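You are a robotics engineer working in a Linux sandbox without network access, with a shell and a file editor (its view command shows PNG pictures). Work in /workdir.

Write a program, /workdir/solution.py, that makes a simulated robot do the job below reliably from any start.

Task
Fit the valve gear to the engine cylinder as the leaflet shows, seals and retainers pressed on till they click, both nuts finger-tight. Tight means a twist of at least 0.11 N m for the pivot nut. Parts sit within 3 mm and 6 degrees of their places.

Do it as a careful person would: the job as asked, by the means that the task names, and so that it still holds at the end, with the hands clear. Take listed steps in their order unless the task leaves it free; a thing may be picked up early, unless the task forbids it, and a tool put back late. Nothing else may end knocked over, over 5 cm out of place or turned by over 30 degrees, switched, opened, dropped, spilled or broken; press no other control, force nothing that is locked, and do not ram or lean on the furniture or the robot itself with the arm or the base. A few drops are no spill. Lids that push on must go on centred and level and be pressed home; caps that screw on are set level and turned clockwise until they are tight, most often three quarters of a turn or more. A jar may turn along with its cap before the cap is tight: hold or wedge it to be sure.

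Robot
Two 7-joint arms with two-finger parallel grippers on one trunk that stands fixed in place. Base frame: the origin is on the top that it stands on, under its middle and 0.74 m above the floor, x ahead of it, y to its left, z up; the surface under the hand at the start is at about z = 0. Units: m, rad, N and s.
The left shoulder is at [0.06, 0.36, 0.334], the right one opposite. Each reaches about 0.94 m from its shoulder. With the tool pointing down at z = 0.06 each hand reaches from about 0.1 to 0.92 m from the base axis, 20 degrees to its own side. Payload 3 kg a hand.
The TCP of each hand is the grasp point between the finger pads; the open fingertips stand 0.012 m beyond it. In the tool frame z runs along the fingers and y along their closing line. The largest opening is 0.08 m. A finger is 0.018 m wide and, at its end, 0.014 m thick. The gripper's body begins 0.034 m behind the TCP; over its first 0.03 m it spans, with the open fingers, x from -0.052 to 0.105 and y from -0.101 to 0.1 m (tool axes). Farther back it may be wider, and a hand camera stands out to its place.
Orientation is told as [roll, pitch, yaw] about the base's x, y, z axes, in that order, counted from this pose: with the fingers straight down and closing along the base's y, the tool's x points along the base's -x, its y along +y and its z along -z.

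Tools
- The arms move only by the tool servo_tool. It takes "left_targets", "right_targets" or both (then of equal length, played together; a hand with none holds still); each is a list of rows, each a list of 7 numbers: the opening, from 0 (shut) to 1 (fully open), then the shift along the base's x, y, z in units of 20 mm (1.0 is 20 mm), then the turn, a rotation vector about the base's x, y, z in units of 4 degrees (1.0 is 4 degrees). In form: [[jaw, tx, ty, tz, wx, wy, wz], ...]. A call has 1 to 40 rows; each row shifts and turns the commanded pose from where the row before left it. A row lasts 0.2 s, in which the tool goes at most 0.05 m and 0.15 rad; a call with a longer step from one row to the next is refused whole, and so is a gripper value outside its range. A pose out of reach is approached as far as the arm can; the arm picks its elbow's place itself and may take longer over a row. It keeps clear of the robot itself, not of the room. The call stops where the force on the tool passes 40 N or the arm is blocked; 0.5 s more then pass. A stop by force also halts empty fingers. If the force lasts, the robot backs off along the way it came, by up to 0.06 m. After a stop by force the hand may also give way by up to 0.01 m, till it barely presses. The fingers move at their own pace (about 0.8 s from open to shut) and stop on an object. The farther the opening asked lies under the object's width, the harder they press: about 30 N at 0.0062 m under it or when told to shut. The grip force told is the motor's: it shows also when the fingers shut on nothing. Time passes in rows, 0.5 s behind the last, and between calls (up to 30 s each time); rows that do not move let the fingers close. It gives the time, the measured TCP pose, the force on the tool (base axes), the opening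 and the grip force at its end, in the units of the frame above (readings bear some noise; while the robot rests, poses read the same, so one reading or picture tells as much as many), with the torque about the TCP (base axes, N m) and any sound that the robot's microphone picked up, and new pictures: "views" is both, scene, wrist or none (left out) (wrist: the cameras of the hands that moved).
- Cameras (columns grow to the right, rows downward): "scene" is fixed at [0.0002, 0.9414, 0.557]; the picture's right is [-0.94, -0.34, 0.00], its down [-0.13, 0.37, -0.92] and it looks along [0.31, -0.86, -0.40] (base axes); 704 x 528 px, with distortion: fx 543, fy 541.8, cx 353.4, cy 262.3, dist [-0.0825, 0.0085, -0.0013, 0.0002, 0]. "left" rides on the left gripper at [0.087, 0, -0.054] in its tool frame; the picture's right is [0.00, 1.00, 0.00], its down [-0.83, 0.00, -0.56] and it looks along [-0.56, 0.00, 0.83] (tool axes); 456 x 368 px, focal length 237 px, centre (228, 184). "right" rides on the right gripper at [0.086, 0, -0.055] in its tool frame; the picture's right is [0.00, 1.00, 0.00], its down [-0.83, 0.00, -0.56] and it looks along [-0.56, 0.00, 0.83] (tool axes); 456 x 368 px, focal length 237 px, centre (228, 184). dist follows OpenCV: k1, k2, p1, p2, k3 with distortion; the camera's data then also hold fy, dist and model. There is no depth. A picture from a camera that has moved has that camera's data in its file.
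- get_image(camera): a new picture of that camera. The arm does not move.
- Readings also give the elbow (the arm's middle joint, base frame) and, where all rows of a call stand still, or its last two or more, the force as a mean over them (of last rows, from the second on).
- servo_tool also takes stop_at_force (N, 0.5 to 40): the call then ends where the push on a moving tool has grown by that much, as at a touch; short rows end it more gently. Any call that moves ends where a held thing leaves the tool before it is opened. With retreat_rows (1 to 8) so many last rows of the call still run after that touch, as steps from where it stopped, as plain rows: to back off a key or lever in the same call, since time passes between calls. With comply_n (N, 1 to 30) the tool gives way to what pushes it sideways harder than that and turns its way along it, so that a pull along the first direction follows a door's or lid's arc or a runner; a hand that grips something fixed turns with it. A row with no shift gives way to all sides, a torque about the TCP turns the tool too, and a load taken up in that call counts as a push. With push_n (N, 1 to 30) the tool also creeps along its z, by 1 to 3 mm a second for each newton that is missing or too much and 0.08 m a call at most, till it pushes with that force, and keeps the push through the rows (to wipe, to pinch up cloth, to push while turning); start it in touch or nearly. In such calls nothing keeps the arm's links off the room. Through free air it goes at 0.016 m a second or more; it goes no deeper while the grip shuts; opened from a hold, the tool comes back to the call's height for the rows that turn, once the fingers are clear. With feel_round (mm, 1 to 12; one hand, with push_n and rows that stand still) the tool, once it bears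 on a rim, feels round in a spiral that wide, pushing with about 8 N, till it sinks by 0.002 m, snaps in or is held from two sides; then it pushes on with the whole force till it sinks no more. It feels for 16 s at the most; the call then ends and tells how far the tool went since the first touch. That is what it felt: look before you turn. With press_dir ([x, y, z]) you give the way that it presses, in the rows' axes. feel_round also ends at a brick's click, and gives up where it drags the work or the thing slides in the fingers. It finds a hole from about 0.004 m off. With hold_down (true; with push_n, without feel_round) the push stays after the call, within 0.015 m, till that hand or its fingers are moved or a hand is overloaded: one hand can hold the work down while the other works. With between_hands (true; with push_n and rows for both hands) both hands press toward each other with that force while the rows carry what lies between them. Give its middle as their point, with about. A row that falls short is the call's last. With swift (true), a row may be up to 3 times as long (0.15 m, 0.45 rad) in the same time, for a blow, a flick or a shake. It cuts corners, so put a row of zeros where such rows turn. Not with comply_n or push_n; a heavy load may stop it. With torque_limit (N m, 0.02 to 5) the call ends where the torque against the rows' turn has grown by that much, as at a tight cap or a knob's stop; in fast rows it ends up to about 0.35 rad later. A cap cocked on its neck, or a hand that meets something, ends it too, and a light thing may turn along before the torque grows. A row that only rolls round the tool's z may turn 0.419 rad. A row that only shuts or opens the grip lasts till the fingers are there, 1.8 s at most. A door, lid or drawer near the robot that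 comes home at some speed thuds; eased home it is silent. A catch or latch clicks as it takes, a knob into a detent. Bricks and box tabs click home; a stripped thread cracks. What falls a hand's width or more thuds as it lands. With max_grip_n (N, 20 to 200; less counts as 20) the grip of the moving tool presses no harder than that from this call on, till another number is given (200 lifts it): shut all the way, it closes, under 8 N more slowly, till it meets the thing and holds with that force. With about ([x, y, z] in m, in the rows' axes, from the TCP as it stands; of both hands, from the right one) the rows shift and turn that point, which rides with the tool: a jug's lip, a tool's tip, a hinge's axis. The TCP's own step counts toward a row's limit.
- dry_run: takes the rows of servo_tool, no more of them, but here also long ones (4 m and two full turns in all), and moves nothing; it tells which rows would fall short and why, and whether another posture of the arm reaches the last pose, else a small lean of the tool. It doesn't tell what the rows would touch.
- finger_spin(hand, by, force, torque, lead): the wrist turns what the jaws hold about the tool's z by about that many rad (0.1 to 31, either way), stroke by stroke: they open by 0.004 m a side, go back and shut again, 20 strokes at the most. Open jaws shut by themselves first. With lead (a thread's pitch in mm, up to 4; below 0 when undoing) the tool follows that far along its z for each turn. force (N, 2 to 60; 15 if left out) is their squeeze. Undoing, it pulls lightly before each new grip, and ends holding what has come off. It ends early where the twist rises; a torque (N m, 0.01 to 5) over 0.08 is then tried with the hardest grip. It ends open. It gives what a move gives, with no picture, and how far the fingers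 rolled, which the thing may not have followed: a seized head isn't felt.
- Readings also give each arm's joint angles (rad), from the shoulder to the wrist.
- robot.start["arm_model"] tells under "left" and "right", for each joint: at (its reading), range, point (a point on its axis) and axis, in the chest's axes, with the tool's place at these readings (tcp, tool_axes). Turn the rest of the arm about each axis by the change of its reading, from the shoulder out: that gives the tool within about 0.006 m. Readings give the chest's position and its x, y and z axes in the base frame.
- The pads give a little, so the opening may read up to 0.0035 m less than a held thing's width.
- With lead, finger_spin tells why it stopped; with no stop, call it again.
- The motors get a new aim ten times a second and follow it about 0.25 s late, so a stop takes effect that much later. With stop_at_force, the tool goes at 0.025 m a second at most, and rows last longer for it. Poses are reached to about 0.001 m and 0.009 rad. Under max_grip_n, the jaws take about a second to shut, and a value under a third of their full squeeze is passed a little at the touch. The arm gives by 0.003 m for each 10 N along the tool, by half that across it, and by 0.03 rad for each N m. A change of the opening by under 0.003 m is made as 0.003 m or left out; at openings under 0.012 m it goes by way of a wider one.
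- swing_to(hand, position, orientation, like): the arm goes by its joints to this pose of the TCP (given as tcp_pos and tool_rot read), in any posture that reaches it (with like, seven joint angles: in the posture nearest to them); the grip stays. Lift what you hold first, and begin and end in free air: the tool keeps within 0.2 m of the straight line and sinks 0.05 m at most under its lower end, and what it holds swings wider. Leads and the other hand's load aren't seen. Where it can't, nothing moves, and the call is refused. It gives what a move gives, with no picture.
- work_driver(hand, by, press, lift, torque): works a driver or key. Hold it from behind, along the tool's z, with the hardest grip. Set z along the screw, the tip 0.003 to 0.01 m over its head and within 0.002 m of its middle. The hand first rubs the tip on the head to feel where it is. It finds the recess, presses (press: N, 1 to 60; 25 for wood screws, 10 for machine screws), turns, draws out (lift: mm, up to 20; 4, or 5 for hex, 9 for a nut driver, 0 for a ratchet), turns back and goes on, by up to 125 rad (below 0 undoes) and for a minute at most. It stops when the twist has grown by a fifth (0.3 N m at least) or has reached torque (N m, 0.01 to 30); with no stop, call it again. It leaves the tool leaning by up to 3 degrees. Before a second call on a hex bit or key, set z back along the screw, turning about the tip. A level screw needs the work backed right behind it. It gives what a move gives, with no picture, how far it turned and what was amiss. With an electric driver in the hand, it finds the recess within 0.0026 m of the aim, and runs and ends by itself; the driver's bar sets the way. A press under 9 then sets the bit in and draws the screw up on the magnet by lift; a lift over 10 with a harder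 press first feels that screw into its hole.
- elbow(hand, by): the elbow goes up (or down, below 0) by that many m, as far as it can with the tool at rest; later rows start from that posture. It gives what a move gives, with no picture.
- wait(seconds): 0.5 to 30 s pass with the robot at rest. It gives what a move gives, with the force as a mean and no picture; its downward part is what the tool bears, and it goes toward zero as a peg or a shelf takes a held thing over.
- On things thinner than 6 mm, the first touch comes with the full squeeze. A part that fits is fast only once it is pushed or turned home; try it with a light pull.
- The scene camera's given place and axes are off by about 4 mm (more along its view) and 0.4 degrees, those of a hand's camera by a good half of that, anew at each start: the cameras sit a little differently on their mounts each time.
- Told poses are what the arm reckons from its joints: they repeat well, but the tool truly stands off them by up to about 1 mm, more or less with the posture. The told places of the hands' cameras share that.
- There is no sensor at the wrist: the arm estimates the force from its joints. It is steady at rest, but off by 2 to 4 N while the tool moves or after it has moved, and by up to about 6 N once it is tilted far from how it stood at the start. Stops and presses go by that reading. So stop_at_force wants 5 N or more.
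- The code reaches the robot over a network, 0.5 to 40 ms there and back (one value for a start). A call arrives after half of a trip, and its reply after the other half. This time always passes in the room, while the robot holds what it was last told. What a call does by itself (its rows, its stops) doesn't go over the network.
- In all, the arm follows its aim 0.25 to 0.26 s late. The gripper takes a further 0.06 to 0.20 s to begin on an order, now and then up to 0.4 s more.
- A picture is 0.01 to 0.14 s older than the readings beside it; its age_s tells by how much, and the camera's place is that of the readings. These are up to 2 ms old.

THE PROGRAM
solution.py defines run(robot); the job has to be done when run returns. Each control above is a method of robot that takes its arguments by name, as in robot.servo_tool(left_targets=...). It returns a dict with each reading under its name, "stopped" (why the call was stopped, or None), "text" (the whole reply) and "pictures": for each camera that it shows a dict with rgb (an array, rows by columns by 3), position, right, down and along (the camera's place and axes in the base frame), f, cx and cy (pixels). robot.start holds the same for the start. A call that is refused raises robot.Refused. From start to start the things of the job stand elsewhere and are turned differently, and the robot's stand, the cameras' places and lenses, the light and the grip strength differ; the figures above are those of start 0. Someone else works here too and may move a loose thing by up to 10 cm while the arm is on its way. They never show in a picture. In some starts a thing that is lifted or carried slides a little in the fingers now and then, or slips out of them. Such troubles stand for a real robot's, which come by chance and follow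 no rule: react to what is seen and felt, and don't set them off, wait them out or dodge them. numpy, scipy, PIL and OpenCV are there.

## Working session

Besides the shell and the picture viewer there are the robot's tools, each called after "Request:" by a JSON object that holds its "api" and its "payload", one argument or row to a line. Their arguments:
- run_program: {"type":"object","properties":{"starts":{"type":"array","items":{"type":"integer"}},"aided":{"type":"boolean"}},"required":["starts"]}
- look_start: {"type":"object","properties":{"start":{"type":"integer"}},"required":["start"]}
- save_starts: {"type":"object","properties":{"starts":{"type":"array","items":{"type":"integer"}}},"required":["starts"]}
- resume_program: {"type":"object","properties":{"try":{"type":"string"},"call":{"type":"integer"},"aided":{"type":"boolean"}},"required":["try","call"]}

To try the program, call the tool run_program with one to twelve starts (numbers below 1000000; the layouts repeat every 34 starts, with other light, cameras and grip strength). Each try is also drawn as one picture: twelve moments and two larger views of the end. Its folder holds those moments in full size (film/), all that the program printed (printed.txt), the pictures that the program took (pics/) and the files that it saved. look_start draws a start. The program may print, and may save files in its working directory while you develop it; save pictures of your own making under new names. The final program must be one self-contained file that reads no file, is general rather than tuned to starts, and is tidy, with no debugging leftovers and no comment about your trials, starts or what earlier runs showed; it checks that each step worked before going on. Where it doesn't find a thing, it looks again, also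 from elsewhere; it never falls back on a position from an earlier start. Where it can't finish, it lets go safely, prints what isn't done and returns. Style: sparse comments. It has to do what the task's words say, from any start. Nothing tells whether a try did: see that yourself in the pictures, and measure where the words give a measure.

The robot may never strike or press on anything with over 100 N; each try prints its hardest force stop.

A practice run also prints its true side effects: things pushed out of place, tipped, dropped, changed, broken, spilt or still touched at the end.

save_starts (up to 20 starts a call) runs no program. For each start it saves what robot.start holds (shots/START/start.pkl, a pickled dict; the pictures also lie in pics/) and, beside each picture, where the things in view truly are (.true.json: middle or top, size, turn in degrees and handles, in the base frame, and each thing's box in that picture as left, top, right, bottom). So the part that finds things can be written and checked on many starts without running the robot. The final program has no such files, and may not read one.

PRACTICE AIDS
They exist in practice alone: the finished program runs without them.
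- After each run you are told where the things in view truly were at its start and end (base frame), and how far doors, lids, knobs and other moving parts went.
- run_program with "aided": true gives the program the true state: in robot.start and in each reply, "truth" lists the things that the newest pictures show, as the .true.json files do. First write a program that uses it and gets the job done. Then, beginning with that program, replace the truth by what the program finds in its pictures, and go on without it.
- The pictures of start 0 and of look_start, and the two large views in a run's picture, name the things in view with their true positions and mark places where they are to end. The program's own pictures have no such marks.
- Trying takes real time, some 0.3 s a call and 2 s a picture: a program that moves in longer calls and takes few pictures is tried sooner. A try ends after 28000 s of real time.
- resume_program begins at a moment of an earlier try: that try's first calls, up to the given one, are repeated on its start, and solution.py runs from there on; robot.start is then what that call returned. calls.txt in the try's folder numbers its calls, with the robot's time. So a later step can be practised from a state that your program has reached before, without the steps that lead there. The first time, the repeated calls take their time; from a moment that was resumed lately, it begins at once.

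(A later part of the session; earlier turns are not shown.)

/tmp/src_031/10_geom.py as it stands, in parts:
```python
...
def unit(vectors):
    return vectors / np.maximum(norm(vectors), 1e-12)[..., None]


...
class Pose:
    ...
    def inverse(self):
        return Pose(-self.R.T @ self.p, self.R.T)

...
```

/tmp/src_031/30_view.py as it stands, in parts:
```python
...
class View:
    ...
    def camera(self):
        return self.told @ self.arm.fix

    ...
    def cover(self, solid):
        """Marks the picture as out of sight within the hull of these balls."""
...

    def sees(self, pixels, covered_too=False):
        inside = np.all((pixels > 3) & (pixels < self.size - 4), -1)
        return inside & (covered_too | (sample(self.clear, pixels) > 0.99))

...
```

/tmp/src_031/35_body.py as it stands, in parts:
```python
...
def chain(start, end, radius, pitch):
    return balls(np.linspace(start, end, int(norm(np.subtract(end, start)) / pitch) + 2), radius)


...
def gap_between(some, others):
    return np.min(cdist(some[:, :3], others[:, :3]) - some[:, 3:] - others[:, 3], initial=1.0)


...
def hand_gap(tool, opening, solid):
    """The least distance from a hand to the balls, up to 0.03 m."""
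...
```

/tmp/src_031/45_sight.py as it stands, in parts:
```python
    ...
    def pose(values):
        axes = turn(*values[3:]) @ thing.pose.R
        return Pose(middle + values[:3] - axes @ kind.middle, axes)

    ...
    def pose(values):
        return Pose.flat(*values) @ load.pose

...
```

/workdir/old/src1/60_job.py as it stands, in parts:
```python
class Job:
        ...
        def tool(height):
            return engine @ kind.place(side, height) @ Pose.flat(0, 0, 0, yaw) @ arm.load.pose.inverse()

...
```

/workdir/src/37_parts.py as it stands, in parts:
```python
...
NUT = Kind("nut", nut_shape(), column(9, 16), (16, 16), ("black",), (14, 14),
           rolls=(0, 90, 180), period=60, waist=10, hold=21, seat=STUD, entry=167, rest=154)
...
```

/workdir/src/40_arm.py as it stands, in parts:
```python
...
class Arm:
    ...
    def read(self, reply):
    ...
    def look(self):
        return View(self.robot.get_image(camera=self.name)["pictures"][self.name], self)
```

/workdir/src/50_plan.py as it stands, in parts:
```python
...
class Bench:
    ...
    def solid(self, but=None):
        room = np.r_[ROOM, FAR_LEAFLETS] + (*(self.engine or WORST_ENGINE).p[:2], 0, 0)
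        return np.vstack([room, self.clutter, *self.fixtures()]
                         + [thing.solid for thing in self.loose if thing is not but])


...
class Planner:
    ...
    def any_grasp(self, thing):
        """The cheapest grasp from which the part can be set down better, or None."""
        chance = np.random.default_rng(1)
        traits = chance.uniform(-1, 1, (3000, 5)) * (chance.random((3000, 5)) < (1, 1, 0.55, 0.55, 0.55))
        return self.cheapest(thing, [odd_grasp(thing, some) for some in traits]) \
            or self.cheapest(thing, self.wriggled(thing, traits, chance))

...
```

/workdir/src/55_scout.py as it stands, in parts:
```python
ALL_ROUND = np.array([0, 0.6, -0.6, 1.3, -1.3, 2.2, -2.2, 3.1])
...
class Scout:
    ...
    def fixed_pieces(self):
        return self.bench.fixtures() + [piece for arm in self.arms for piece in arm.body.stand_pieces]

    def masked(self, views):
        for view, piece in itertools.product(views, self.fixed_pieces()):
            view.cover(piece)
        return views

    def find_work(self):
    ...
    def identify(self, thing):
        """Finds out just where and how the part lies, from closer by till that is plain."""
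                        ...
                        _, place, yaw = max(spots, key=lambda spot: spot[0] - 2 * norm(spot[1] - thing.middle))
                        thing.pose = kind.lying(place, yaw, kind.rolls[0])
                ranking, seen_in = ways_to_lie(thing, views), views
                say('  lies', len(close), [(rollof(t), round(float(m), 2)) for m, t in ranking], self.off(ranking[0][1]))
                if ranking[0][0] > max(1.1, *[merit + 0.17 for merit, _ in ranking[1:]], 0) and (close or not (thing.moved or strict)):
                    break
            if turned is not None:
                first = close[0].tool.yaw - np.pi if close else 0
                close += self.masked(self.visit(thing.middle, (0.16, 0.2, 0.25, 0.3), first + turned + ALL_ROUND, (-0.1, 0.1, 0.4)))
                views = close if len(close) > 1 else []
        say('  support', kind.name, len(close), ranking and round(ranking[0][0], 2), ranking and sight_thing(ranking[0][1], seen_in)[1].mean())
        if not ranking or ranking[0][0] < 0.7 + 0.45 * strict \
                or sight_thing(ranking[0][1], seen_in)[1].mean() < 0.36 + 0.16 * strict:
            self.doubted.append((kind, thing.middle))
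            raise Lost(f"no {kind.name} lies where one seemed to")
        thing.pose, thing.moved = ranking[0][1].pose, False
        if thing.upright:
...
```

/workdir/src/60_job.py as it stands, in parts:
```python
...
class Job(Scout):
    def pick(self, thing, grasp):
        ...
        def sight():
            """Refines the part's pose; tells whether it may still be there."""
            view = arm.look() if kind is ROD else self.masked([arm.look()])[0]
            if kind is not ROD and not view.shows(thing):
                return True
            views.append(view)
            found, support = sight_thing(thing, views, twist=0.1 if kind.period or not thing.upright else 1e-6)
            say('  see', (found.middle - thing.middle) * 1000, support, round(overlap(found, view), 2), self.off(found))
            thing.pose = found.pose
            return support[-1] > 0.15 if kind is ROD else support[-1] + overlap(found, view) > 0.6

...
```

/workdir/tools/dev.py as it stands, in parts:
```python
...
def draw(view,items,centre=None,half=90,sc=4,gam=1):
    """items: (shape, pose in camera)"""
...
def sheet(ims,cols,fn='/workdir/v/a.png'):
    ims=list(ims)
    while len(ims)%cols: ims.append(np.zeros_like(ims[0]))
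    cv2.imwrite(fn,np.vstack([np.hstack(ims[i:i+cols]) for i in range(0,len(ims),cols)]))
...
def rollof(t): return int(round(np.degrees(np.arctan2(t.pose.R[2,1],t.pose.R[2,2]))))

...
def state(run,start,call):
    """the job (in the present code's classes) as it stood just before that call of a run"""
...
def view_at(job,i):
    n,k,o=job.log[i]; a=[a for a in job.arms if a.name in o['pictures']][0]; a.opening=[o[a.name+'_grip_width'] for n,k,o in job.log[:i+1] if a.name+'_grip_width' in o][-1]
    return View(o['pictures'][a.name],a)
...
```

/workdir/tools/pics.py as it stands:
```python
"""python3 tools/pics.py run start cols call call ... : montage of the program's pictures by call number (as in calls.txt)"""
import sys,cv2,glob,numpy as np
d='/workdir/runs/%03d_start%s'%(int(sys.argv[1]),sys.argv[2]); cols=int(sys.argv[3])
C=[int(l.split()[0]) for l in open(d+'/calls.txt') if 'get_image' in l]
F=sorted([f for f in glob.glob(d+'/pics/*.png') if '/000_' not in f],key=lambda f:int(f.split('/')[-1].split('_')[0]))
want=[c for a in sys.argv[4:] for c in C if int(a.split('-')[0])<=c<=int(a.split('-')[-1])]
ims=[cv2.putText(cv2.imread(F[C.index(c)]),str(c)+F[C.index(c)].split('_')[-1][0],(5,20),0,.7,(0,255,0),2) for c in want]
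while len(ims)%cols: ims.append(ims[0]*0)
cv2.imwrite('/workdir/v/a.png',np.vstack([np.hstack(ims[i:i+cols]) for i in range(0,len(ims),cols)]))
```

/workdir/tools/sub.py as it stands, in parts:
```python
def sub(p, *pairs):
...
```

Request:
{"api": "run_program", "payload": {
  "starts": [136,137,139,140,143,144,145,146,147,148,165,169],
  "aided": true
}}

```text
start 136: the program ran to its end; ended at 1059 s after 511 calls; force stops 1, the hardest at 40 N; side effects: none; picture: runs/033_start136/film.png
truly, at the start (base frame, m): valve spring middle [0.284, 0.213, 0.017], turned -29.0 degrees; push rod middle [0.42, -0.096, 0.071], turned -90.0 degrees; rocker arm middle [0.209, 0.189, 0.007], turned 110.0 degrees; valve spring middle [0.458, 0.091, 0.017], turned 137.0 degrees; push rod middle [0.42, -0.144, 0.071], turned -90.0 degrees; rocker arm middle [0.285, -0.171, 0.007], turned -77.0 degrees; spring retainer middle [0.387, 0.339, 0.005], turned 29.0 degrees; pivot nut middle [0.397, -0.223, 0.008], turned 70.0 degrees; valve stem seal middle [0.444, 0.185, 0.006], turned 10.0 degrees; spring retainer middle [0.279, 0.166, 0.005], turned 3.0 degrees; pivot nut middle [0.61, -0.07, 0.008], turned 98.0 degrees; leaflet middle [0.607, 0.227, 0.133], turned -89.0 degrees
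truly, at the end (base frame, m): valve spring middle [0.366, 0.101, 0.122], turned 1.0 degrees; push rod middle [0.315, 0.101, 0.085], turned -90.0 degrees; rocker arm middle [0.339, 0.101, 0.15], turned -90.0 degrees; valve spring middle [0.365, 0.058, 0.122], turned -74.0 degrees; push rod middle [0.316, 0.059, 0.085], turned -90.0 degrees; rocker arm middle [0.339, 0.059, 0.15], turned -90.0 degrees; spring retainer middle [0.366, 0.101, 0.139], turned 29.0 degrees; pivot nut middle [0.34, 0.101, 0.162], turned 73.0 degrees; valve stem seal middle [0.366, 0.101, 0.117], turned 11.0 degrees; spring retainer middle [0.366, 0.059, 0.139], turned -134.0 degrees; pivot nut middle [0.34, 0.059, 0.162], turned 71.0 degrees; gear cover middle [0.395, -0.85, 0.023], turned -90.0 degrees; cluster gear middle [0.265, -0.81, 0.016], turned -90.0 degrees; leaflet middle [0.624, -0.65, 0.133], turned -90.0 degrees; gear case middle [0.295, -0.65, 0.036], turned -90.0 degrees

start 137: the program ran to its end; ended at 1036 s after 505 calls; force stops 0; side effects: none; picture: runs/033_start137/film.png
truly, at the start (base frame, m): valve spring middle [0.425, 0.217, 0.017], turned 41.0 degrees; push rod middle [0.42, -0.096, 0.071], turned -90.0 degrees; rocker arm middle [0.483, -0.049, 0.007], turned 169.0 degrees; valve spring middle [0.13, 0.231, 0.017], turned -54.0 degrees; push rod middle [0.42, -0.144, 0.071], turned -90.0 degrees; rocker arm middle [0.167, 0.056, 0.007], turned 130.0 degrees; valve stem seal middle [0.258, 0.273, 0.006], turned 25.0 degrees; spring retainer middle [0.237, 0.328, 0.005], turned -42.0 degrees; pivot nut middle [0.389, -0.253, 0.008], turned 20.0 degrees; valve stem seal middle [0.264, 0.18, 0.006], turned 167.0 degrees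; spring retainer middle [0.204, 0.146, 0.005], turned -121.0 degrees; pivot nut middle [0.324, -0.135, 0.008], turned 161.0 degrees; leaflet middle [0.596, 0.239, 0.133], turned -97.0 degrees
truly, at the end (base frame, m): push rod middle [0.315, 0.101, 0.085], turned -90.0 degrees; rocker arm middle [0.34, 0.101, 0.15], turned -90.0 degrees; valve spring middle [0.366, 0.102, 0.122], turned -116.0 degrees; push rod middle [0.315, 0.059, 0.085], turned -91.0 degrees; rocker arm middle [0.339, 0.059, 0.15], turned -90.0 degrees; spring retainer middle [0.366, 0.101, 0.139], turned -176.0 degrees; pivot nut middle [0.34, 0.101, 0.162], turned 13.0 degrees; spring retainer middle [0.366, 0.059, 0.139], turned -121.0 degrees; pivot nut middle [0.34, 0.059, 0.162], turned -167.0 degrees; gear cover middle [0.395, -0.85, 0.023], turned -90.0 degrees; cluster gear middle [0.265, -0.81, 0.016], turned -90.0 degrees; leaflet middle [0.624, -0.65, 0.133], turned -90.0 degrees; gear case middle [0.295, -0.65, 0.036], turned -90.0 degrees

start 139: the program ran to its end; ended at 1064 s after 521 calls; force stops 0; side effects: none; picture: runs/033_start139/film.png
truly, at the start (base frame, m): valve spring middle [0.396, 0.286, 0.017], turned 70.0 degrees; push rod middle [0.42, -0.096, 0.071], turned -90.0 degrees; rocker arm middle [0.089, 0.046, 0.007], turned -98.0 degrees; valve spring middle [0.27, 0.288, 0.017], turned -43.0 degrees; push rod middle [0.42, -0.144, 0.071], turned -90.0 degrees; rocker arm middle [0.227, 0.187, 0.007], turned 119.0 degrees; valve stem seal middle [0.244, 0.374, 0.006], turned -169.0 degrees; spring retainer middle [0.217, 0.104, 0.005], turned 22.0 degrees; pivot nut middle [0.34, -0.294, 0.008], turned -71.0 degrees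; valve stem seal middle [0.353, -0.063, 0.006], turned -17.0 degrees; spring retainer middle [0.445, 0.173, 0.005], turned -39.0 degrees; pivot nut middle [0.272, -0.271, 0.008], turned 103.0 degrees; leaflet middle [0.625, 0.19, 0.133], turned -92.0 degrees
truly, at the end (base frame, m): valve spring middle [0.366, 0.102, 0.122], turned 70.0 degrees; push rod middle [0.315, 0.101, 0.085], turned -91.0 degrees; rocker arm middle [0.339, 0.059, 0.15], turned -90.0 degrees; valve spring middle [0.366, 0.059, 0.122], turned -44.0 degrees; push rod middle [0.315, 0.059, 0.085], turned -91.0 degrees; rocker arm middle [0.339, 0.101, 0.15], turned -88.0 degrees; spring retainer middle [0.366, 0.101, 0.139], turned 19.0 degrees; pivot nut middle [0.34, 0.101, 0.162], turned 67.0 degrees; spring retainer middle [0.366, 0.059, 0.139], turned -43.0 degrees; pivot nut middle [0.34, 0.059, 0.162], turned -114.0 degrees; gear cover middle [0.395, -0.85, 0.023], turned -90.0 degrees; cluster gear middle [0.265, -0.81, 0.016], turned -90.0 degrees; leaflet middle [0.624, -0.65, 0.133], turned -90.0 degrees; gear case middle [0.295, -0.65, 0.036], turned -90.0 degrees

start 140: the program ran to its end; ended at 1193 s after 561 calls; force stops 0; side effects: none; picture: runs/033_start140/film.png
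truly, at the start (base frame, m): valve spring middle [0.254, 0.672, 0.017], turned -131.0 degrees; push rod middle [0.42, 0.204, 0.071], turned -90.0 degrees; rocker arm middle [0.324, 0.223, 0.007], turned -158.0 degrees; valve spring middle [0.419, 0.506, 0.017], turned -100.0 degrees; push rod middle [0.42, 0.156, 0.071], turned -90.0 degrees; rocker arm middle [0.169, 0.082, 0.007], turned 129.0 degrees; valve stem seal middle [0.447, 0.286, 0.006], turned -157.0 degrees; spring retainer middle [0.314, 0.688, 0.005], turned -118.0 degrees; pivot nut middle [0.549, 0.161, 0.008], turned -123.0 degrees; valve stem seal middle [0.492, 0.299, 0.006], turned 30.0 degrees; spring retainer middle [0.236, 0.358, 0.005], turned 43.0 degrees; pivot nut middle [0.226, 0.302, 0.008], turned 136.0 degrees; leaflet middle [0.625, 0.508, 0.133], turned -88.0 degrees; input shaft middle [0.425, -0.075, 0.052], turned -90.0 degrees; idler shaft middle [0.425, -0.135, 0.033], turned -90.0 degrees; dowel pin middle [0.372, -0.075, 0.023], turned -90.0 degrees
truly, at the end (base frame, m): valve spring middle [0.366, 0.402, 0.122], turned -163.0 degrees; push rod middle [0.315, 0.359, 0.085], turned -90.0 degrees; rocker arm middle [0.339, 0.359, 0.15], turned -91.0 degrees; valve spring middle [0.366, 0.359, 0.122], turned -104.0 degrees; push rod middle [0.316, 0.401, 0.085], turned -90.0 degrees; rocker arm middle [0.339, 0.401, 0.15], turned -90.0 degrees; spring retainer middle [0.366, 0.359, 0.139], turned -117.0 degrees; pivot nut middle [0.34, 0.359, 0.162], turned -129.0 degrees; spring retainer middle [0.366, 0.401, 0.139], turned -42.0 degrees; pivot nut middle [0.34, 0.401, 0.162], turned 69.0 degrees; clogged filter middle [0.29, -0.91, 0.023], turned -90.0 degrees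; gear cover middle [0.395, -0.55, 0.023], turned -90.0 degrees

start 143: the program ran to its end; ended at 1934 s after 1108 calls; force stops 0; side effects: none; picture: runs/033_start143/film.png
truly, at the start (base frame, m): valve spring middle [0.312, 0.037, 0.017], turned 178.0 degrees; push rod middle [0.42, -0.046, 0.071], turned -90.0 degrees; rocker arm middle [0.26, -0.107, 0.007], turned 56.0 degrees; valve spring middle [0.188, 0.132, 0.017], turned -78.0 degrees; push rod middle [0.42, -0.094, 0.071], turned -90.0 degrees; rocker arm middle [0.461, 0.015, 0.007], turned 118.0 degrees; valve stem seal middle [0.448, 0.387, 0.006], turned 144.0 degrees; spring retainer middle [0.423, 0.336, 0.005], turned -152.0 degrees; pivot nut middle [0.314, -0.199, 0.008], turned 35.0 degrees; valve stem seal middle [0.21, 0.187, 0.006], turned 110.0 degrees; spring retainer middle [0.44, 0.237, 0.005], turned 33.0 degrees; pivot nut middle [0.453, 0.15, 0.008], turned -77.0 degrees; leaflet middle [0.621, 0.256, 0.133], turned -87.0 degrees
truly, at the end (base frame, m): push rod middle [0.316, 0.109, 0.085], turned -75.0 degrees; rocker arm middle [0.339, 0.108, 0.15], turned -90.0 degrees; valve spring middle [0.366, 0.15, 0.122], turned -73.0 degrees; push rod middle [0.314, 0.151, 0.085], turned -90.0 degrees; rocker arm middle [0.339, 0.151, 0.151], turned -90.0 degrees; valve stem seal middle [0.366, 0.151, 0.117], turned 143.0 degrees; spring retainer middle [0.366, 0.151, 0.139], turned -152.0 degrees; pivot nut middle [0.34, 0.109, 0.162], turned -166.0 degrees; spring retainer middle [0.366, 0.109, 0.139], turned 45.0 degrees; pivot nut middle [0.51, 0.355, 0.008], turned -75.0 degrees; gear cover middle [0.395, -0.8, 0.023], turned -90.0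 degrees; cluster gear middle [0.265, -0.76, 0.016], turned -90.0 degrees; leaflet middle [0.624, -0.6, 0.133], turned -90.0 degrees; gear case middle [0.295, -0.6, 0.036], turned -90.0 degrees
Stopped: the nut would not go on
Not done: 1 x nut

start 144: the program ran to its end; ended at 1297 s after 626 calls; force stops 0; side effects: none; picture: runs/033_start144/film.png
truly, at the start (base frame, m): valve spring middle [0.124, 0.089, 0.017], turned -14.0 degrees; push rod middle [0.42, -0.046, 0.071], turned -90.0 degrees; valve spring middle [0.429, 0.223, 0.017], turned -103.0 degrees; push rod middle [0.42, -0.094, 0.071], turned -90.0 degrees; rocker arm middle [0.378, -0.183, 0.007], turned 59.0 degrees; valve stem seal middle [0.232, 0.113, 0.006], turned 102.0 degrees; spring retainer middle [0.216, 0.244, 0.005], turned -67.0 degrees; pivot nut middle [0.195, 0.004, 0.008], turned 129.0 degrees; valve stem seal middle [0.304, 0.027, 0.006], turned -100.0 degrees; spring retainer middle [0.201, 0.449, 0.005], turned 153.0 degrees; pivot nut middle [0.249, -0.012, 0.008], turned 53.0 degrees; leaflet middle [0.603, 0.127, 0.133], turned -94.0 degrees
truly, at the end (base frame, m): valve spring middle [0.365, 0.109, 0.122], turned 40.0 degrees; push rod middle [0.315, 0.151, 0.085], turned -90.0 degrees; rocker arm middle [0.339, 0.151, 0.15], turned -90.0 degrees; valve spring middle [0.366, 0.152, 0.122], turned 167.0 degrees; push rod middle [0.316, 0.109, 0.085], turned -90.0 degrees; spring retainer middle [0.366, 0.109, 0.139], turned -76.0 degrees; valve stem seal middle [0.366, 0.151, 0.117], turned -105.0 degrees; spring retainer middle [0.366, 0.151, 0.139], turned -109.0 degrees; pivot nut middle [0.34, 0.151, 0.162], turned 71.0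 degrees; gear cover middle [0.395, -0.8, 0.023], turned -90.0 degrees; cluster gear middle [0.265, -0.76, 0.016], turned -90.0 degrees; leaflet middle [0.624, -0.6, 0.133], turned -90.0 degrees; gear case middle [0.295, -0.6, 0.036], turned -90.0 degrees

start 145: the program ran to its end; ended at 917 s after 472 calls; force stops 0; side effects: none; picture: runs/033_start145/film.png
truly, at the start (base frame, m): valve spring middle [0.356, 0.262, 0.017], turned 41.0 degrees; push rod middle [0.42, -0.096, 0.071], turned -90.0 degrees; rocker arm middle [0.289, -0.235, 0.007], turned 116.0 degrees; valve spring middle [0.21, 0.175, 0.017], turned -114.0 degrees; push rod middle [0.42, -0.144, 0.071], turned -90.0 degrees; rocker arm middle [0.197, -0.061, 0.007], turned -95.0 degrees; spring retainer middle [0.459, 0.062, 0.005], turned 96.0 degrees; pivot nut middle [0.529, -0.102, 0.008], turned -79.0 degrees; valve stem seal middle [0.366, 0.215, 0.006], turned 97.0 degrees; spring retainer middle [0.394, 0.407, 0.005], turned 144.0 degrees; pivot nut middle [0.228, -0.115, 0.008], turned -141.0 degrees; leaflet middle [0.62, 0.15, 0.133], turned -89.0 degrees
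truly, at the end (base frame, m): valve spring middle [0.366, 0.102, 0.122], turned 41.0 degrees; push rod middle [0.315, 0.059, 0.085], turned -89.0 degrees; rocker arm middle [0.339, 0.059, 0.15], turned -90.0 degrees; valve spring middle [0.367, 0.059, 0.122], turned -111.0 degrees; push rod middle [0.315, 0.101, 0.085], turned -89.0 degrees; rocker arm middle [0.339, 0.101, 0.15], turned -90.0 degrees; spring retainer middle [0.366, 0.101, 0.139], turned -53.0 degrees; pivot nut middle [0.34, 0.101, 0.162], turned -111.0 degrees; valve stem seal middle [0.366, 0.101, 0.117], turned -171.0 degrees; spring retainer middle [0.366, 0.059, 0.139], turned -103.0 degrees; pivot nut middle [0.34, 0.059, 0.162], turned -116.0 degrees; gear cover middle [0.395, -0.85, 0.023], turned -90.0 degrees; cluster gear middle [0.265, -0.81, 0.016], turned -90.0 degrees; leaflet middle [0.624, -0.65, 0.133], turned -90.0 degrees; gear case middle [0.295, -0.65, 0.036], turned -90.0 degrees

start 146: the program ran to its end; ended at 1135 s after 577 calls; force stops 0; side effects: none; picture: runs/033_start146/film.png
truly, at the start (base frame, m): valve spring middle [0.183, -0.012, 0.017], turned -76.0 degrees; push rod middle [0.42, -0.096, 0.071], turned -90.0 degrees; rocker arm middle [0.265, -0.073, 0.007], turned -152.0 degrees; valve spring middle [0.365, 0.226, 0.017], turned 75.0 degrees; push rod middle [0.42, -0.144, 0.071], turned -90.0 degrees; rocker arm middle [0.189, -0.078, 0.007], turned -38.0 degrees; valve stem seal middle [0.293, 0.214, 0.006], turned 160.0 degrees; spring retainer middle [0.473, -0.023, 0.005], turned 174.0 degrees; pivot nut middle [0.287, -0.145, 0.008], turned 160.0 degrees; valve stem seal middle [0.223, 0.141, 0.006], turned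 -73.0 degrees; spring retainer middle [0.448, 0.068, 0.005], turned -5.0 degrees; pivot nut middle [0.323, -0.038, 0.008], turned -23.0 degrees; leaflet middle [0.622, 0.223, 0.133], turned -87.0 degrees
truly, at the end (base frame, m): push rod middle [0.315, 0.101, 0.085], turned -90.0 degrees; rocker arm middle [0.339, 0.059, 0.15], turned -90.0 degrees; valve spring middle [0.366, 0.058, 0.122], turned 30.0 degrees; push rod middle [0.315, 0.059, 0.085], turned -90.0 degrees; rocker arm middle [0.339, 0.101, 0.15], turned -90.0 degrees; spring retainer middle [0.366, 0.059, 0.139], turned 160.0 degrees; pivot nut middle [0.34, 0.101, 0.162], turned -168.0 degrees; spring retainer middle [0.366, 0.101, 0.139], turned 15.0 degrees; pivot nut middle [0.34, 0.059, 0.162], turned -124.0 degrees; gear cover middle [0.395, -0.85, 0.023], turned -90.0 degrees; cluster gear middle [0.265, -0.81, 0.016], turned -90.0 degrees; leaflet middle [0.624, -0.65, 0.133], turned -90.0 degrees; gear case middle [0.295, -0.65, 0.036], turned -90.0 degrees

start 147: the program ran to its end; ended at 1794 s after 917 calls; force stops 0; side effects: none; picture: runs/033_start147/film.png
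truly, at the start (base frame, m): valve spring middle [0.491, 0.073, 0.017], turned 52.0 degrees; push rod middle [0.42, -0.096, 0.071], turned -90.0 degrees; rocker arm middle [0.263, -0.057, 0.007], turned -133.0 degrees; valve spring middle [0.257, 0.106, 0.017], turned 142.0 degrees; push rod middle [0.42, -0.144, 0.071], turned -90.0 degrees; rocker arm middle [0.239, -0.16, 0.007], turned -135.0 degrees; valve stem seal middle [0.194, 0.235, 0.006], turned 123.0 degrees; spring retainer middle [0.494, 0.182, 0.005], turned -156.0 degrees; pivot nut middle [0.442, 0.038, 0.008], turned -152.0 degrees; valve stem seal middle [0.495, 0.007, 0.006], turned 44.0 degrees; spring retainer middle [0.403, 0.217, 0.005], turned 149.0 degrees; pivot nut middle [0.168, -0.096, 0.008], turned -44.0 degrees; leaflet middle [0.63, 0.175, 0.133], turned -91.0 degrees
truly, at the end (base frame, m): valve spring middle [0.366, 0.058, 0.122], turned -154.0 degrees; push rod middle [0.314, 0.059, 0.085], turned -90.0 degrees; rocker arm middle [0.339, 0.059, 0.15], turned -91.0 degrees; valve spring middle [0.365, 0.101, 0.122], turned -165.0 degrees; push rod middle [0.315, 0.101, 0.085], turned -90.0 degrees; rocker arm middle [0.339, 0.101, 0.15], turned -90.0 degrees; valve stem seal middle [0.366, 0.059, 0.117], turned 17.0 degrees; spring retainer middle [0.366, 0.059, 0.139], turned -156.0 degrees; pivot nut middle [0.34, 0.101, 0.162], turned -5.0 degrees; spring retainer middle [0.366, 0.101, 0.139], turned 105.0 degrees; pivot nut middle [0.34, 0.059, 0.162], turned -69.0 degrees; gear cover middle [0.395, -0.85, 0.023], turned -90.0 degrees; cluster gear middle [0.265, -0.81, 0.016], turned -90.0 degrees; leaflet middle [0.624, -0.65, 0.133], turned -90.0 degrees; gear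 case middle [0.295, -0.65, 0.036], turned -90.0 degrees

start 148: the program ran to its end; ended at 1039 s after 532 calls; force stops 1, the hardest at 40 N; side effects: none; picture: runs/033_start148/film.png
truly, at the start (base frame, m): valve spring middle [0.411, 0.258, 0.017], turned 106.0 degrees; push rod middle [0.42, -0.046, 0.071], turned -90.0 degrees; rocker arm middle [0.572, -0.07, 0.007], turned 20.0 degrees; valve spring middle [0.334, 0.28, 0.017], turned -56.0 degrees; push rod middle [0.42, -0.094, 0.071], turned -90.0 degrees; rocker arm middle [0.189, 0.191, 0.007], turned -93.0 degrees; valve stem seal middle [0.288, 0.274, 0.006], turned -54.0 degrees; spring retainer middle [0.337, 0.021, 0.005], turned 65.0 degrees; pivot nut middle [0.345, -0.098, 0.008], turned -94.0 degrees; valve stem seal middle [0.161, -0.004, 0.006], turned 77.0 degrees; spring retainer middle [0.516, 0.031, 0.005], turned 157.0 degrees; pivot nut middle [0.481, -0.16, 0.008], turned -54.0 degrees; leaflet middle [0.597, 0.317, 0.133], turned -100.0 degrees
truly, at the end (base frame, m): valve spring middle [0.366, 0.108, 0.122], turned 92.0 degrees; push rod middle [0.315, 0.108, 0.085], turned -89.0 degrees; rocker arm middle [0.339, 0.151, 0.15], turned -89.0 degrees; valve spring middle [0.365, 0.151, 0.122], turned -13.0 degrees; push rod middle [0.316, 0.151, 0.085], turned -90.0 degrees; rocker arm middle [0.339, 0.109, 0.15], turned -90.0 degrees; valve stem seal middle [0.366, 0.151, 0.117], turned -22.0 degrees; spring retainer middle [0.366, 0.151, 0.139], turned 41.0 degrees; pivot nut middle [0.34, 0.109, 0.162], turned -126.0 degrees; valve stem seal middle [0.366, 0.109, 0.117], turned 123.0 degrees; spring retainer middle [0.366, 0.109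, 0.139], turned 67.0 degrees; pivot nut middle [0.34, 0.151, 0.162], turned -65.0 degrees; gear cover middle [0.395, -0.8, 0.023], turned -90.0 degrees; cluster gear middle [0.265, -0.76, 0.016], turned -90.0 degrees; leaflet middle [0.624, -0.6, 0.133], turned -90.0 degrees; gear case middle [0.295, -0.6, 0.036], turned -90.0 degrees

start 165: the program ran to its end; ended at 1070 s after 539 calls; force stops 1, the hardest at 40 N; side effects: none; picture: runs/033_start165/film.png
truly, at the start (base frame, m): valve spring middle [0.325, 0.369, 0.017], turned -176.0 degrees; push rod middle [0.37, -0.046, 0.071], turned -90.0 degrees; rocker arm middle [0.432, -0.148, 0.007], turned -165.0 degrees; push rod middle [0.37, -0.094, 0.071], turned -90.0 degrees; rocker arm middle [0.118, -0.043, 0.007], turned 133.0 degrees; valve stem seal middle [0.259, 0.251, 0.006], turned 164.0 degrees; spring retainer middle [0.425, 0.174, 0.005], turned 148.0 degrees; valve stem seal middle [0.378, 0.251, 0.006], turned 91.0 degrees; spring retainer middle [0.418, 0.075, 0.005], turned 102.0 degrees; pivot nut middle [0.524, -0.047, 0.008], turned -62.0 degrees; leaflet middle [0.564, 0.274, 0.133], turned -90.0 degrees
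truly, at the end (base frame, m): valve spring middle [0.316, 0.152, 0.122], turned -175.0 degrees; push rod middle [0.264, 0.151, 0.085], turned -89.0 degrees; rocker arm middle [0.289, 0.109, 0.15], turned -91.0 degrees; valve spring middle [0.315, 0.109, 0.122], turned 136.0 degrees; push rod middle [0.265, 0.11, 0.085], turned -89.0 degrees; rocker arm middle [0.289, 0.151, 0.15], turned -90.0 degrees; spring retainer middle [0.316, 0.151, 0.139], turned 178.0 degrees; pivot nut middle [0.29, 0.151, 0.162], turned 11.0 degrees; valve stem seal middle [0.316, 0.151, 0.117], turned 75.0 degrees; spring retainer middle [0.316, 0.109, 0.139], turned -46.0 degrees; pivot nut middle [0.29, 0.109, 0.162], turned -54.0 degrees; gear cover middle [0.345, -0.8, 0.023], turned -90.0 degrees; leaflet middle [0.574, -0.6, 0.133], turned -90.0 degrees; gear case middle [0.245, -0.6, 0.036], turned -90.0 degrees

start 169: the program ran to its end; ended at 1421 s after 728 calls; force stops 1, the hardest at 40 N; side effects: none; picture: runs/033_start169/film.png
truly, at the start (base frame, m): valve spring middle [0.404, 0.364, 0.017], turned 98.0 degrees; push rod middle [0.42, -0.096, 0.071], turned -90.0 degrees; rocker arm middle [0.267, -0.058, 0.007], turned 27.0 degrees; valve spring middle [0.341, 0.299, 0.017], turned -161.0 degrees; push rod middle [0.42, -0.144, 0.071], turned -90.0 degrees; rocker arm middle [0.463, 0.11, 0.007], turned -32.0 degrees; valve stem seal middle [0.276, 0.193, 0.006], turned -164.0 degrees; spring retainer middle [0.489, -0.058, 0.005], turned -25.0 degrees; pivot nut middle [0.599, -0.043, 0.008], turned -113.0 degrees; valve stem seal middle [0.234, 0.016, 0.006], turned 106.0 degrees; spring retainer middle [0.198, 0.317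, 0.005], turned 122.0 degrees; pivot nut middle [0.238, 0.094, 0.008], turned -99.0 degrees; leaflet middle [0.617, 0.21, 0.133], turned -90.0 degrees
truly, at the end (base frame, m): valve spring middle [0.366, 0.059, 0.122], turned 111.0 degrees; push rod middle [0.315, 0.058, 0.085], turned -90.0 degrees; rocker arm middle [0.339, 0.059, 0.15], turned -90.0 degrees; valve spring middle [0.366, 0.101, 0.122], turned 106.0 degrees; push rod middle [0.315, 0.101, 0.085], turned -90.0 degrees; rocker arm middle [0.339, 0.101, 0.15], turned -90.0 degrees; valve stem seal middle [0.366, 0.101, 0.117], turned -121.0 degrees; spring retainer middle [0.366, 0.059, 0.139], turned -17.0 degrees; pivot nut middle [0.34, 0.059, 0.162], turned 7.0 degrees; spring retainer middle [0.366, 0.101, 0.139], turned 27.0 degrees; pivot nut middle [0.34, 0.101, 0.162], turned -174.0 degrees; gear cover middle [0.395, -0.85, 0.023], turned -90.0 degrees; cluster gear middle [0.265, -0.81, 0.016], turned -90.0 degrees; leaflet middle [0.624, -0.65, 0.133], turned -90.0 degrees; gear case middle [0.295, -0.65, 0.036], turned -90.0 degrees
```

```bash
cd /workdir; python3 tools/sum.py 033 | cut -c1-190 | awk '/^==/{n=0} n++<14'
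```

```text
== 136 L0 511 calls 1059.2 s surveys 1 staged 1 
   19 seal -21 r | !! 84 ['stopped in row 19 (right hand): the force on the tool passed its limit at 40 N (the readings are from after the 
== 137 L1 505 calls 1036.1 s surveys 1 staged 1 
== 139 L3 521 calls 1063.9 s surveys 1 staged 3 
== 140 L4 561 calls 1193.4 s surveys 3 staged 2 
   46 spring -21 | feel 3.2
   80 retainer - | no retainer can be taken [0.37 0.36 0.23]
   103 retainer 2 | !! 287 ["left hand out of reach, approached as far as the arm can: row 6 (row 6: the arm would meet the robot's body; sh
   104 retainer 2 | !! 288 ["left hand out of reach, approached as far as the arm can: row 1 (row 1: the arm would meet the robot's body; sh
   153 rocker arm | no rocker arm can be taken [0.34 0.36 0.22]
== 143 L7 1108 calls 1933.5 s surveys 22 staged 2 Stopped: the nut would not go on | Not done: 1 x nut
   71 spring 21  | feel 3.0
   74 spring 21  | on post 3 spring 21 1.09 [-0.15 -0.93 -0.34] 0.0 T[1, 1, -1]/0
   116 push rod - | feel 17.4
   196 nut 21 lef | SLIP [0.45 0.27 0.29]
   202 nut 21 lef | no nut lies where one seemed to [0.49 0.36 0.23]
   205 nut 21 lef | on post 3 nut 21 0.5 [ 0.05  0.08 10.47] -1.3 T[1, 42, 10]/0
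   210 nut 21 lef | no nut lies where one seemed to [0.49 0.36 0.23]
   213 nut 21 lef | on post 3 nut 21 0.57 [-0.14 -0.36 -3.77] 2.0 T[1, 41, -4]/0
== 144 L8 626 calls 1296.8 s surveys 1 staged 4 
   50 spring -21 | !! 174 dry_run ["left hand would fall short: row 6 (row 6: the arm would meet the robot's body; short by 0.015 m and 0.0
   51 spring -21 | the arm can't get there [0.12 0.09 0.24]
   55 spring -21 | !! 176 dry_run ["left hand would fall short: row 6 (row 6: the arm would meet the robot's body; short by 0.015 m and 0.0
   56 spring -21 | the arm can't get there [0.13 0.09 0.24]
   129 retainer 2 | !! 313 dry_run ["left hand would fall short: row 4, 5, 6 (row 4: the arm would meet the robot's body; short by 0.008 m a
   130 retainer 2 | the arm can't get there [0.2  0.45 0.22]
== 145 L9 472 calls 917.4 s surveys 3 staged 0 
   116 push rod 2 | SLIP [0.32 0.1  0.19]
   122 push rod 2 | regrip 0.0053
== 146 L10 577 calls 1134.6 s surveys 3 staged 1 
   14 seal -21 r | SLIP [0.22 0.14 0.22]
   76 spring 21  | feel 3.9
   109 retainer 2 | the retainer is no longer there [0.4  0.3  0.05]
== 147 L11 917 calls 1794.1 s surveys 10 staged 4 
   24 seal 21 ri | the seal is no longer there [0.49 0.01 0.05]
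   37 seal 21 le | SLIP [0.44 0.2  0.3 ]
   124 retainer 2 | SLIP [0.4  0.22 0.08]
   218 nut -21 le | SLIP [ 0.34 -0.09  0.21]
   241 nut -21 le | no nut can be taken [0.34 0.06 0.23]
   246 nut -21 le | no nut can be taken [ 0.41 -0.    0.23]
   249 nut -21 le | on post 3 nut 21 0.62 [ 0.26 -0.36 10.25] -2.7 T[1, 43, 10]/0
   258 nut 21 rig | SLIP [ 0.3  -0.11  0.23]
   281 nut 21 lef | SLIP [ 0.3  -0.12  0.22]
== 148 L12 532 calls 1039.2 s surveys 3 staged 1 
   17 seal -21 l | !! 60 ['stopped in row 9 (left hand): the force on the tool passed its limit at 40 N (the readings are from after the st
   116 push rod - | SLIP [0.31 0.11 0.18]
   122 push rod - | regrip 0.0051
== 165 L29 531 calls 1070.1 s surveys 1 staged 2 
   28 seal -21 r | !! 87 ['stopped in row 15 (right hand): the force on the tool passed its limit at 40 N (the readings are from after the 
   162 rocker arm | !! 403 ['the right forearm leant on something, up to 6 N']
== 169 L33 720 calls 1421.0 s surveys 3 staged 5 
   14 seal -21 r | SLIP [0.28 0.19 0.23]
   47 seal 21 ri | !! 170 ['stopped in row 12 (right hand): the force on the tool passed its limit at 40 N (the readings are from after the
   73 spring 21  | SLIP [0.34 0.3  0.13]
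   88 spring 21  | the arm can't get there [0.34 0.26 0.24]
   93 spring 21  | the arm can't get there [0.34 0.26 0.24]
```

```bash
cd /workdir; sed -n '194,222p' runs/033_start143/log.txt | cut -c1-200; sed -n 155,166p runs/033_start165/log.txt | cut -c1-200; grep get_image runs/033_start143/calls.txt | awk '$1>540 && $1<640{printf "%s ",$1}'
```

```text
  load [(([-0.84, -0.24, -0.13]), (0.61)), (([-0.03, -0.31, -0.8 ]), (0.51))]
   !! 486 swing_to ['heard: thud', 'stopped (left hand): the held thing left the tool; the commanded pose is now the measured one']
TROUBLE a part slipped out of the fingers [0.45 0.27 0.29] stopped (left hand): the held thing left the tool; the comma
survey 6 [('nut', 0.51, 'T[-3, 1, -1]/90')] 475
  lies 0 [(90, 1.14), (0, 1.11), (175, 0.98)] T[0, 2, 0]/90
  lies 2 [(90, 0.64), (0, 0.6), (180, 0.49)] T[-2, -1, 0]/90
  lies 3 [(90, 0.69), (-173, 0.36), (2, 0.35)] T[-2, -1, 0]/90
  support nut 3 0.69 0.357536844925957
TROUBLE no nut lies where one seemed to [0.49 0.36 0.23] 
survey 6 [('nut', 0.39, 'T[-1, -1, -1]/90')] 1034
survey 14 [('nut', 0.45, 'T[-1, -1, -1]/90')] 1159
  on post 3 nut 21 0.5 [ 0.05  0.08 10.47] -1.3 T[1, 42, 10]/0
  lies 0 [(0, 1.26), (90, 1.24), (180, 1.06)] T[0, 0, -1]/90
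  lies 2 [(90, 0.75), (2, 0.53), (172, 0.41)] T[0, -2, 0]/90
  lies 3 [(90, 0.63), (2, 0.52), (-176, 0.33)] T[-1, -1, 0]/90
  support nut 3 0.63 0.31923549643091725
TROUBLE no nut lies where one seemed to [0.49 0.36 0.23] 
survey 6 [('nut', 0.2, 'T[-33, -490, -155]/0')] 100
survey 14 [('nut', 0.22, 'T[-3, -1, -1]/90')] 1200
  on post 3 nut 21 0.57 [-0.14 -0.36 -3.77] 2.0 T[1, 41, -4]/0
  lies 0 [(90, 1.25), (0, 0.95), (174, 0.88)] T[2, -1, 0]/90
  lies 2 [(0, 0.66), (90, 0.66), (178, 0.5)] T[-5, -1, 6]/90
  lies 3 [(90, 0.77), (-1, 0.69), (180, 0.32)] T[-1, -1, 0]/90
  support nut 3 0.77 0.34182188475555947
TROUBLE no nut lies where one seemed to [0.49 0.36 0.23] 
survey 6 [('nut', 0.1, 'T[-36, -490, -155]/0')] 451
survey 14 [('nut', 0.03, 'T[108, -544, -155]/0')] 1021
  on post 3 nut 21 0.54 [-0.3  -0.45 -3.54] 0.5 T[0, 41, -4]/0
  lies 2 [(0, 0.48), (90, 0.48), (-180, 0.46)] T[106, -548, -155]/0
  home -0.2 stopped in row 11 (right hand) 
  on post 1 rocker arm -21 1.39 [-0.15  0.46 -0.23] -0.9 T[1, 1, -1]/3
  lies 0 [(0, 1.75), (180, 1.41), (0, 1.32), (-90, 1.23), (90, 1.23), (-180, 1.22), (-90, 1.15), (90, 1.13)] T[-1, 0, 0]/0
  support rocker arm 0 1.75 0.8901863954555079
rocker arm 21 right False [-173.18 -173.39    7.58] 0 lean -0.10
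  see [-0.02 -0.44 -0.02] [0.82] 0.84 T[-1, -1, 0]/0
  see [ 0.01 -0.34  0.52] [0.79 0.71] 0.66 T[-1, -1, 1]/0
   !! 403 servo_tool ['the right forearm leant on something, up to 6 N']
  see [-0.36  0.31 -0.69] [0.79 0.72 0.69] 0.87 T[-1, -1, 0]/0
  grip 0.0651 0.066 [-0.43 -0.01  0.65]
  load [(([0.36, 0.37, 0.04]), (0.37)), (([-0.85,  0.58,  0.86]), (0.29))]
  staged [270.23 -69.73   7.04] 0 T[0, -1, 0]/0
544 546 551 553 555 557 559 561 566 571 576 579 581 584 586 588 593 596 599 604 606 608 610 612 614 616 618 620 624 629 634 637 639 
```

```bash
cd /workdir; python3 tools/pics.py 33 143 3 487-520
```

```text
(no output)
```

View /workdir/v/a.png

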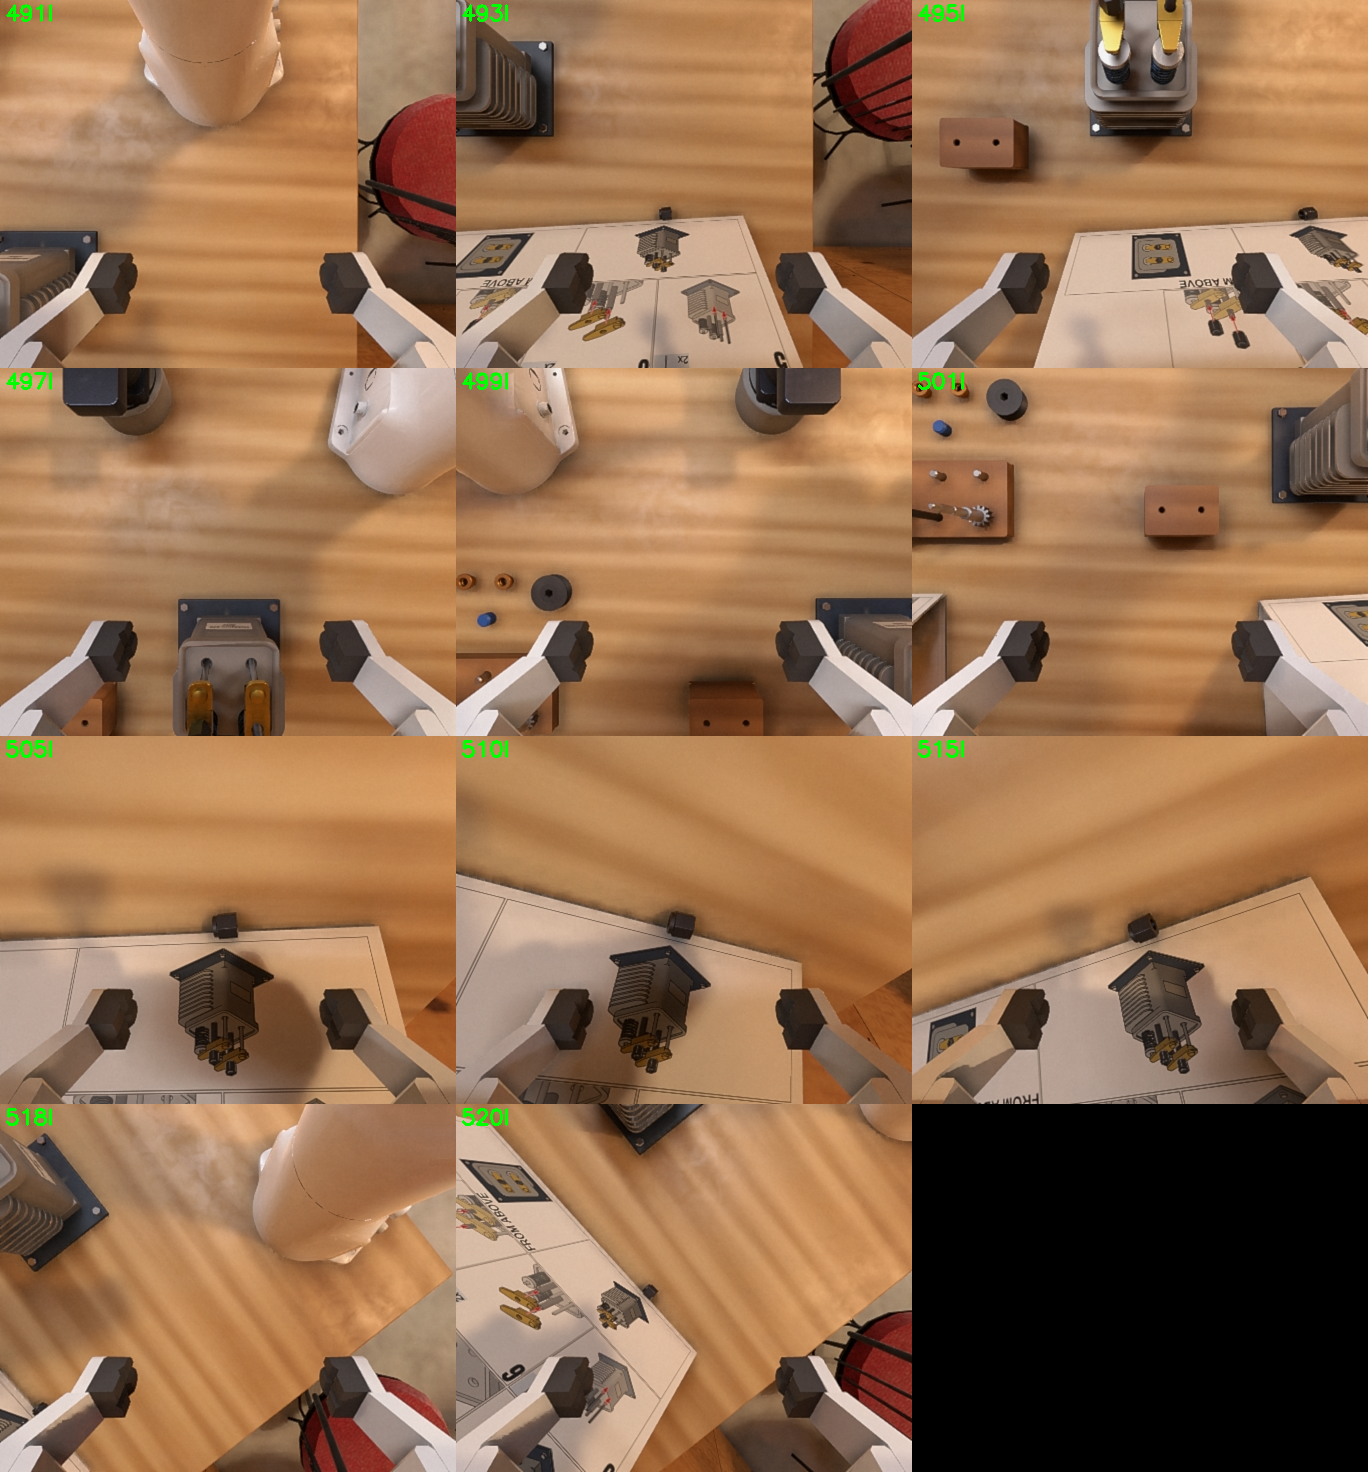

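```bash
cd /workdir; cat > /tmp/e3.py <<'E'
exec(open('tools/sub.py').read())
sub('src/30_view.py',
('''    def sees(self, pixels, covered_too=False):''','''    def uncover(self, solid):
        """Takes back what was covered of these balls, save by the fingers."""
        covered, self.clear = self.clear, np.ones_like(self.clear)
        self.cover(solid)
        self.clear = np.where(self.clear, covered, self.beside_fingers)

    def sees(self, pixels, covered_too=False):'''))
sub('src/55_scout.py',
('''    def masked(self, views):
        for view, piece in itertools.product(views, self.fixed_pieces()):
            view.cover(piece)
        return views
''','''    def masked(self, views, thing=None):
        """Covers the fixed things in the pictures, but not where the part is in front of them."""
        pieces = self.fixed_pieces()
        for view in views:
            for piece in pieces:
                view.cover(piece)
            if thing:
                sight_line = chain(thing.middle + 0.015 * unit(view.camera.p - thing.middle), view.camera.p, 0.006, 0.005)
                if gap_between(sight_line, np.vstack(pieces)) > 0:
                    view.uncover(thing.solid + (0, 0, 0, 0.004))
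        return views
'''),
("first + turned + ALL_ROUND, (-0.1, 0.1, 0.4)))","first + turned + ALL_ROUND, (-0.1, 0.1, 0.4)), thing)"))
sub('src/60_job.py',("self.masked([arm.look()])[0]","self.masked([arm.look()], thing)[0]"))
E
python3 /tmp/e3.py; cat > /tmp/t9.py <<'E'
exec(open('/workdir/tools/dev.py').read())
import time
job=state(33,143,505); th=job.bench.loose[0]; print(th.middle,job.bench.leaflet.p,job.bench.leaflet.yaw)
W=[view_at(job,i-1) for i in (505,510,515)]
it=iter(W); job.visit=lambda *a,**k:[next(it)]
job.identify(th); print(th.middle,rollof(th),th.pose.R[:,2])
t=time.time(); g=job.planner.any_grasp(th); print(time.time()-t, g and (g.arm.name,g.tool.p,g.tool.R,g.opening,g.cost,hand_gap(g.tool,g.opening,job.bench.solid(th))))
ims=[]
for v in W:
    v.smooth=v.smooth*(.6+.4*v.clear[...,None]); ims.append(draw(v,[(NUT.shape,v.camera.inverse()@th.pose)],half=45,sc=4))
sheet(ims,3)
E
OMP_NUM_THREADS=1 python3 /tmp/t9.py
```

```text
MEM 430 CPU 36
[0.51 0.36 0.01] [ 0.53  0.25 -0.  ] 0.05848848922159546
  lies 0 [(90, 0.21), (-180, 0.12), (0, 0.11)] 
  lies 2 [(90, 1.31), (0, 1.11), (180, 0.97)] 
  support nut 2 1.31 0.5408329325026613
[0.51 0.35 0.01] 90 [-0.09  1.   -0.  ]
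7.499481916427612 ('right', array([0.5 , 0.36, 0.02]), array([[ 0.62,  0.05,  0.78],
       [ 0.03, -1.  ,  0.04],
       [ 0.78,  0.  , -0.62]]), np.float64(0.038), np.float64(7.981440281344443), np.float64(0.006854753410643635))
```

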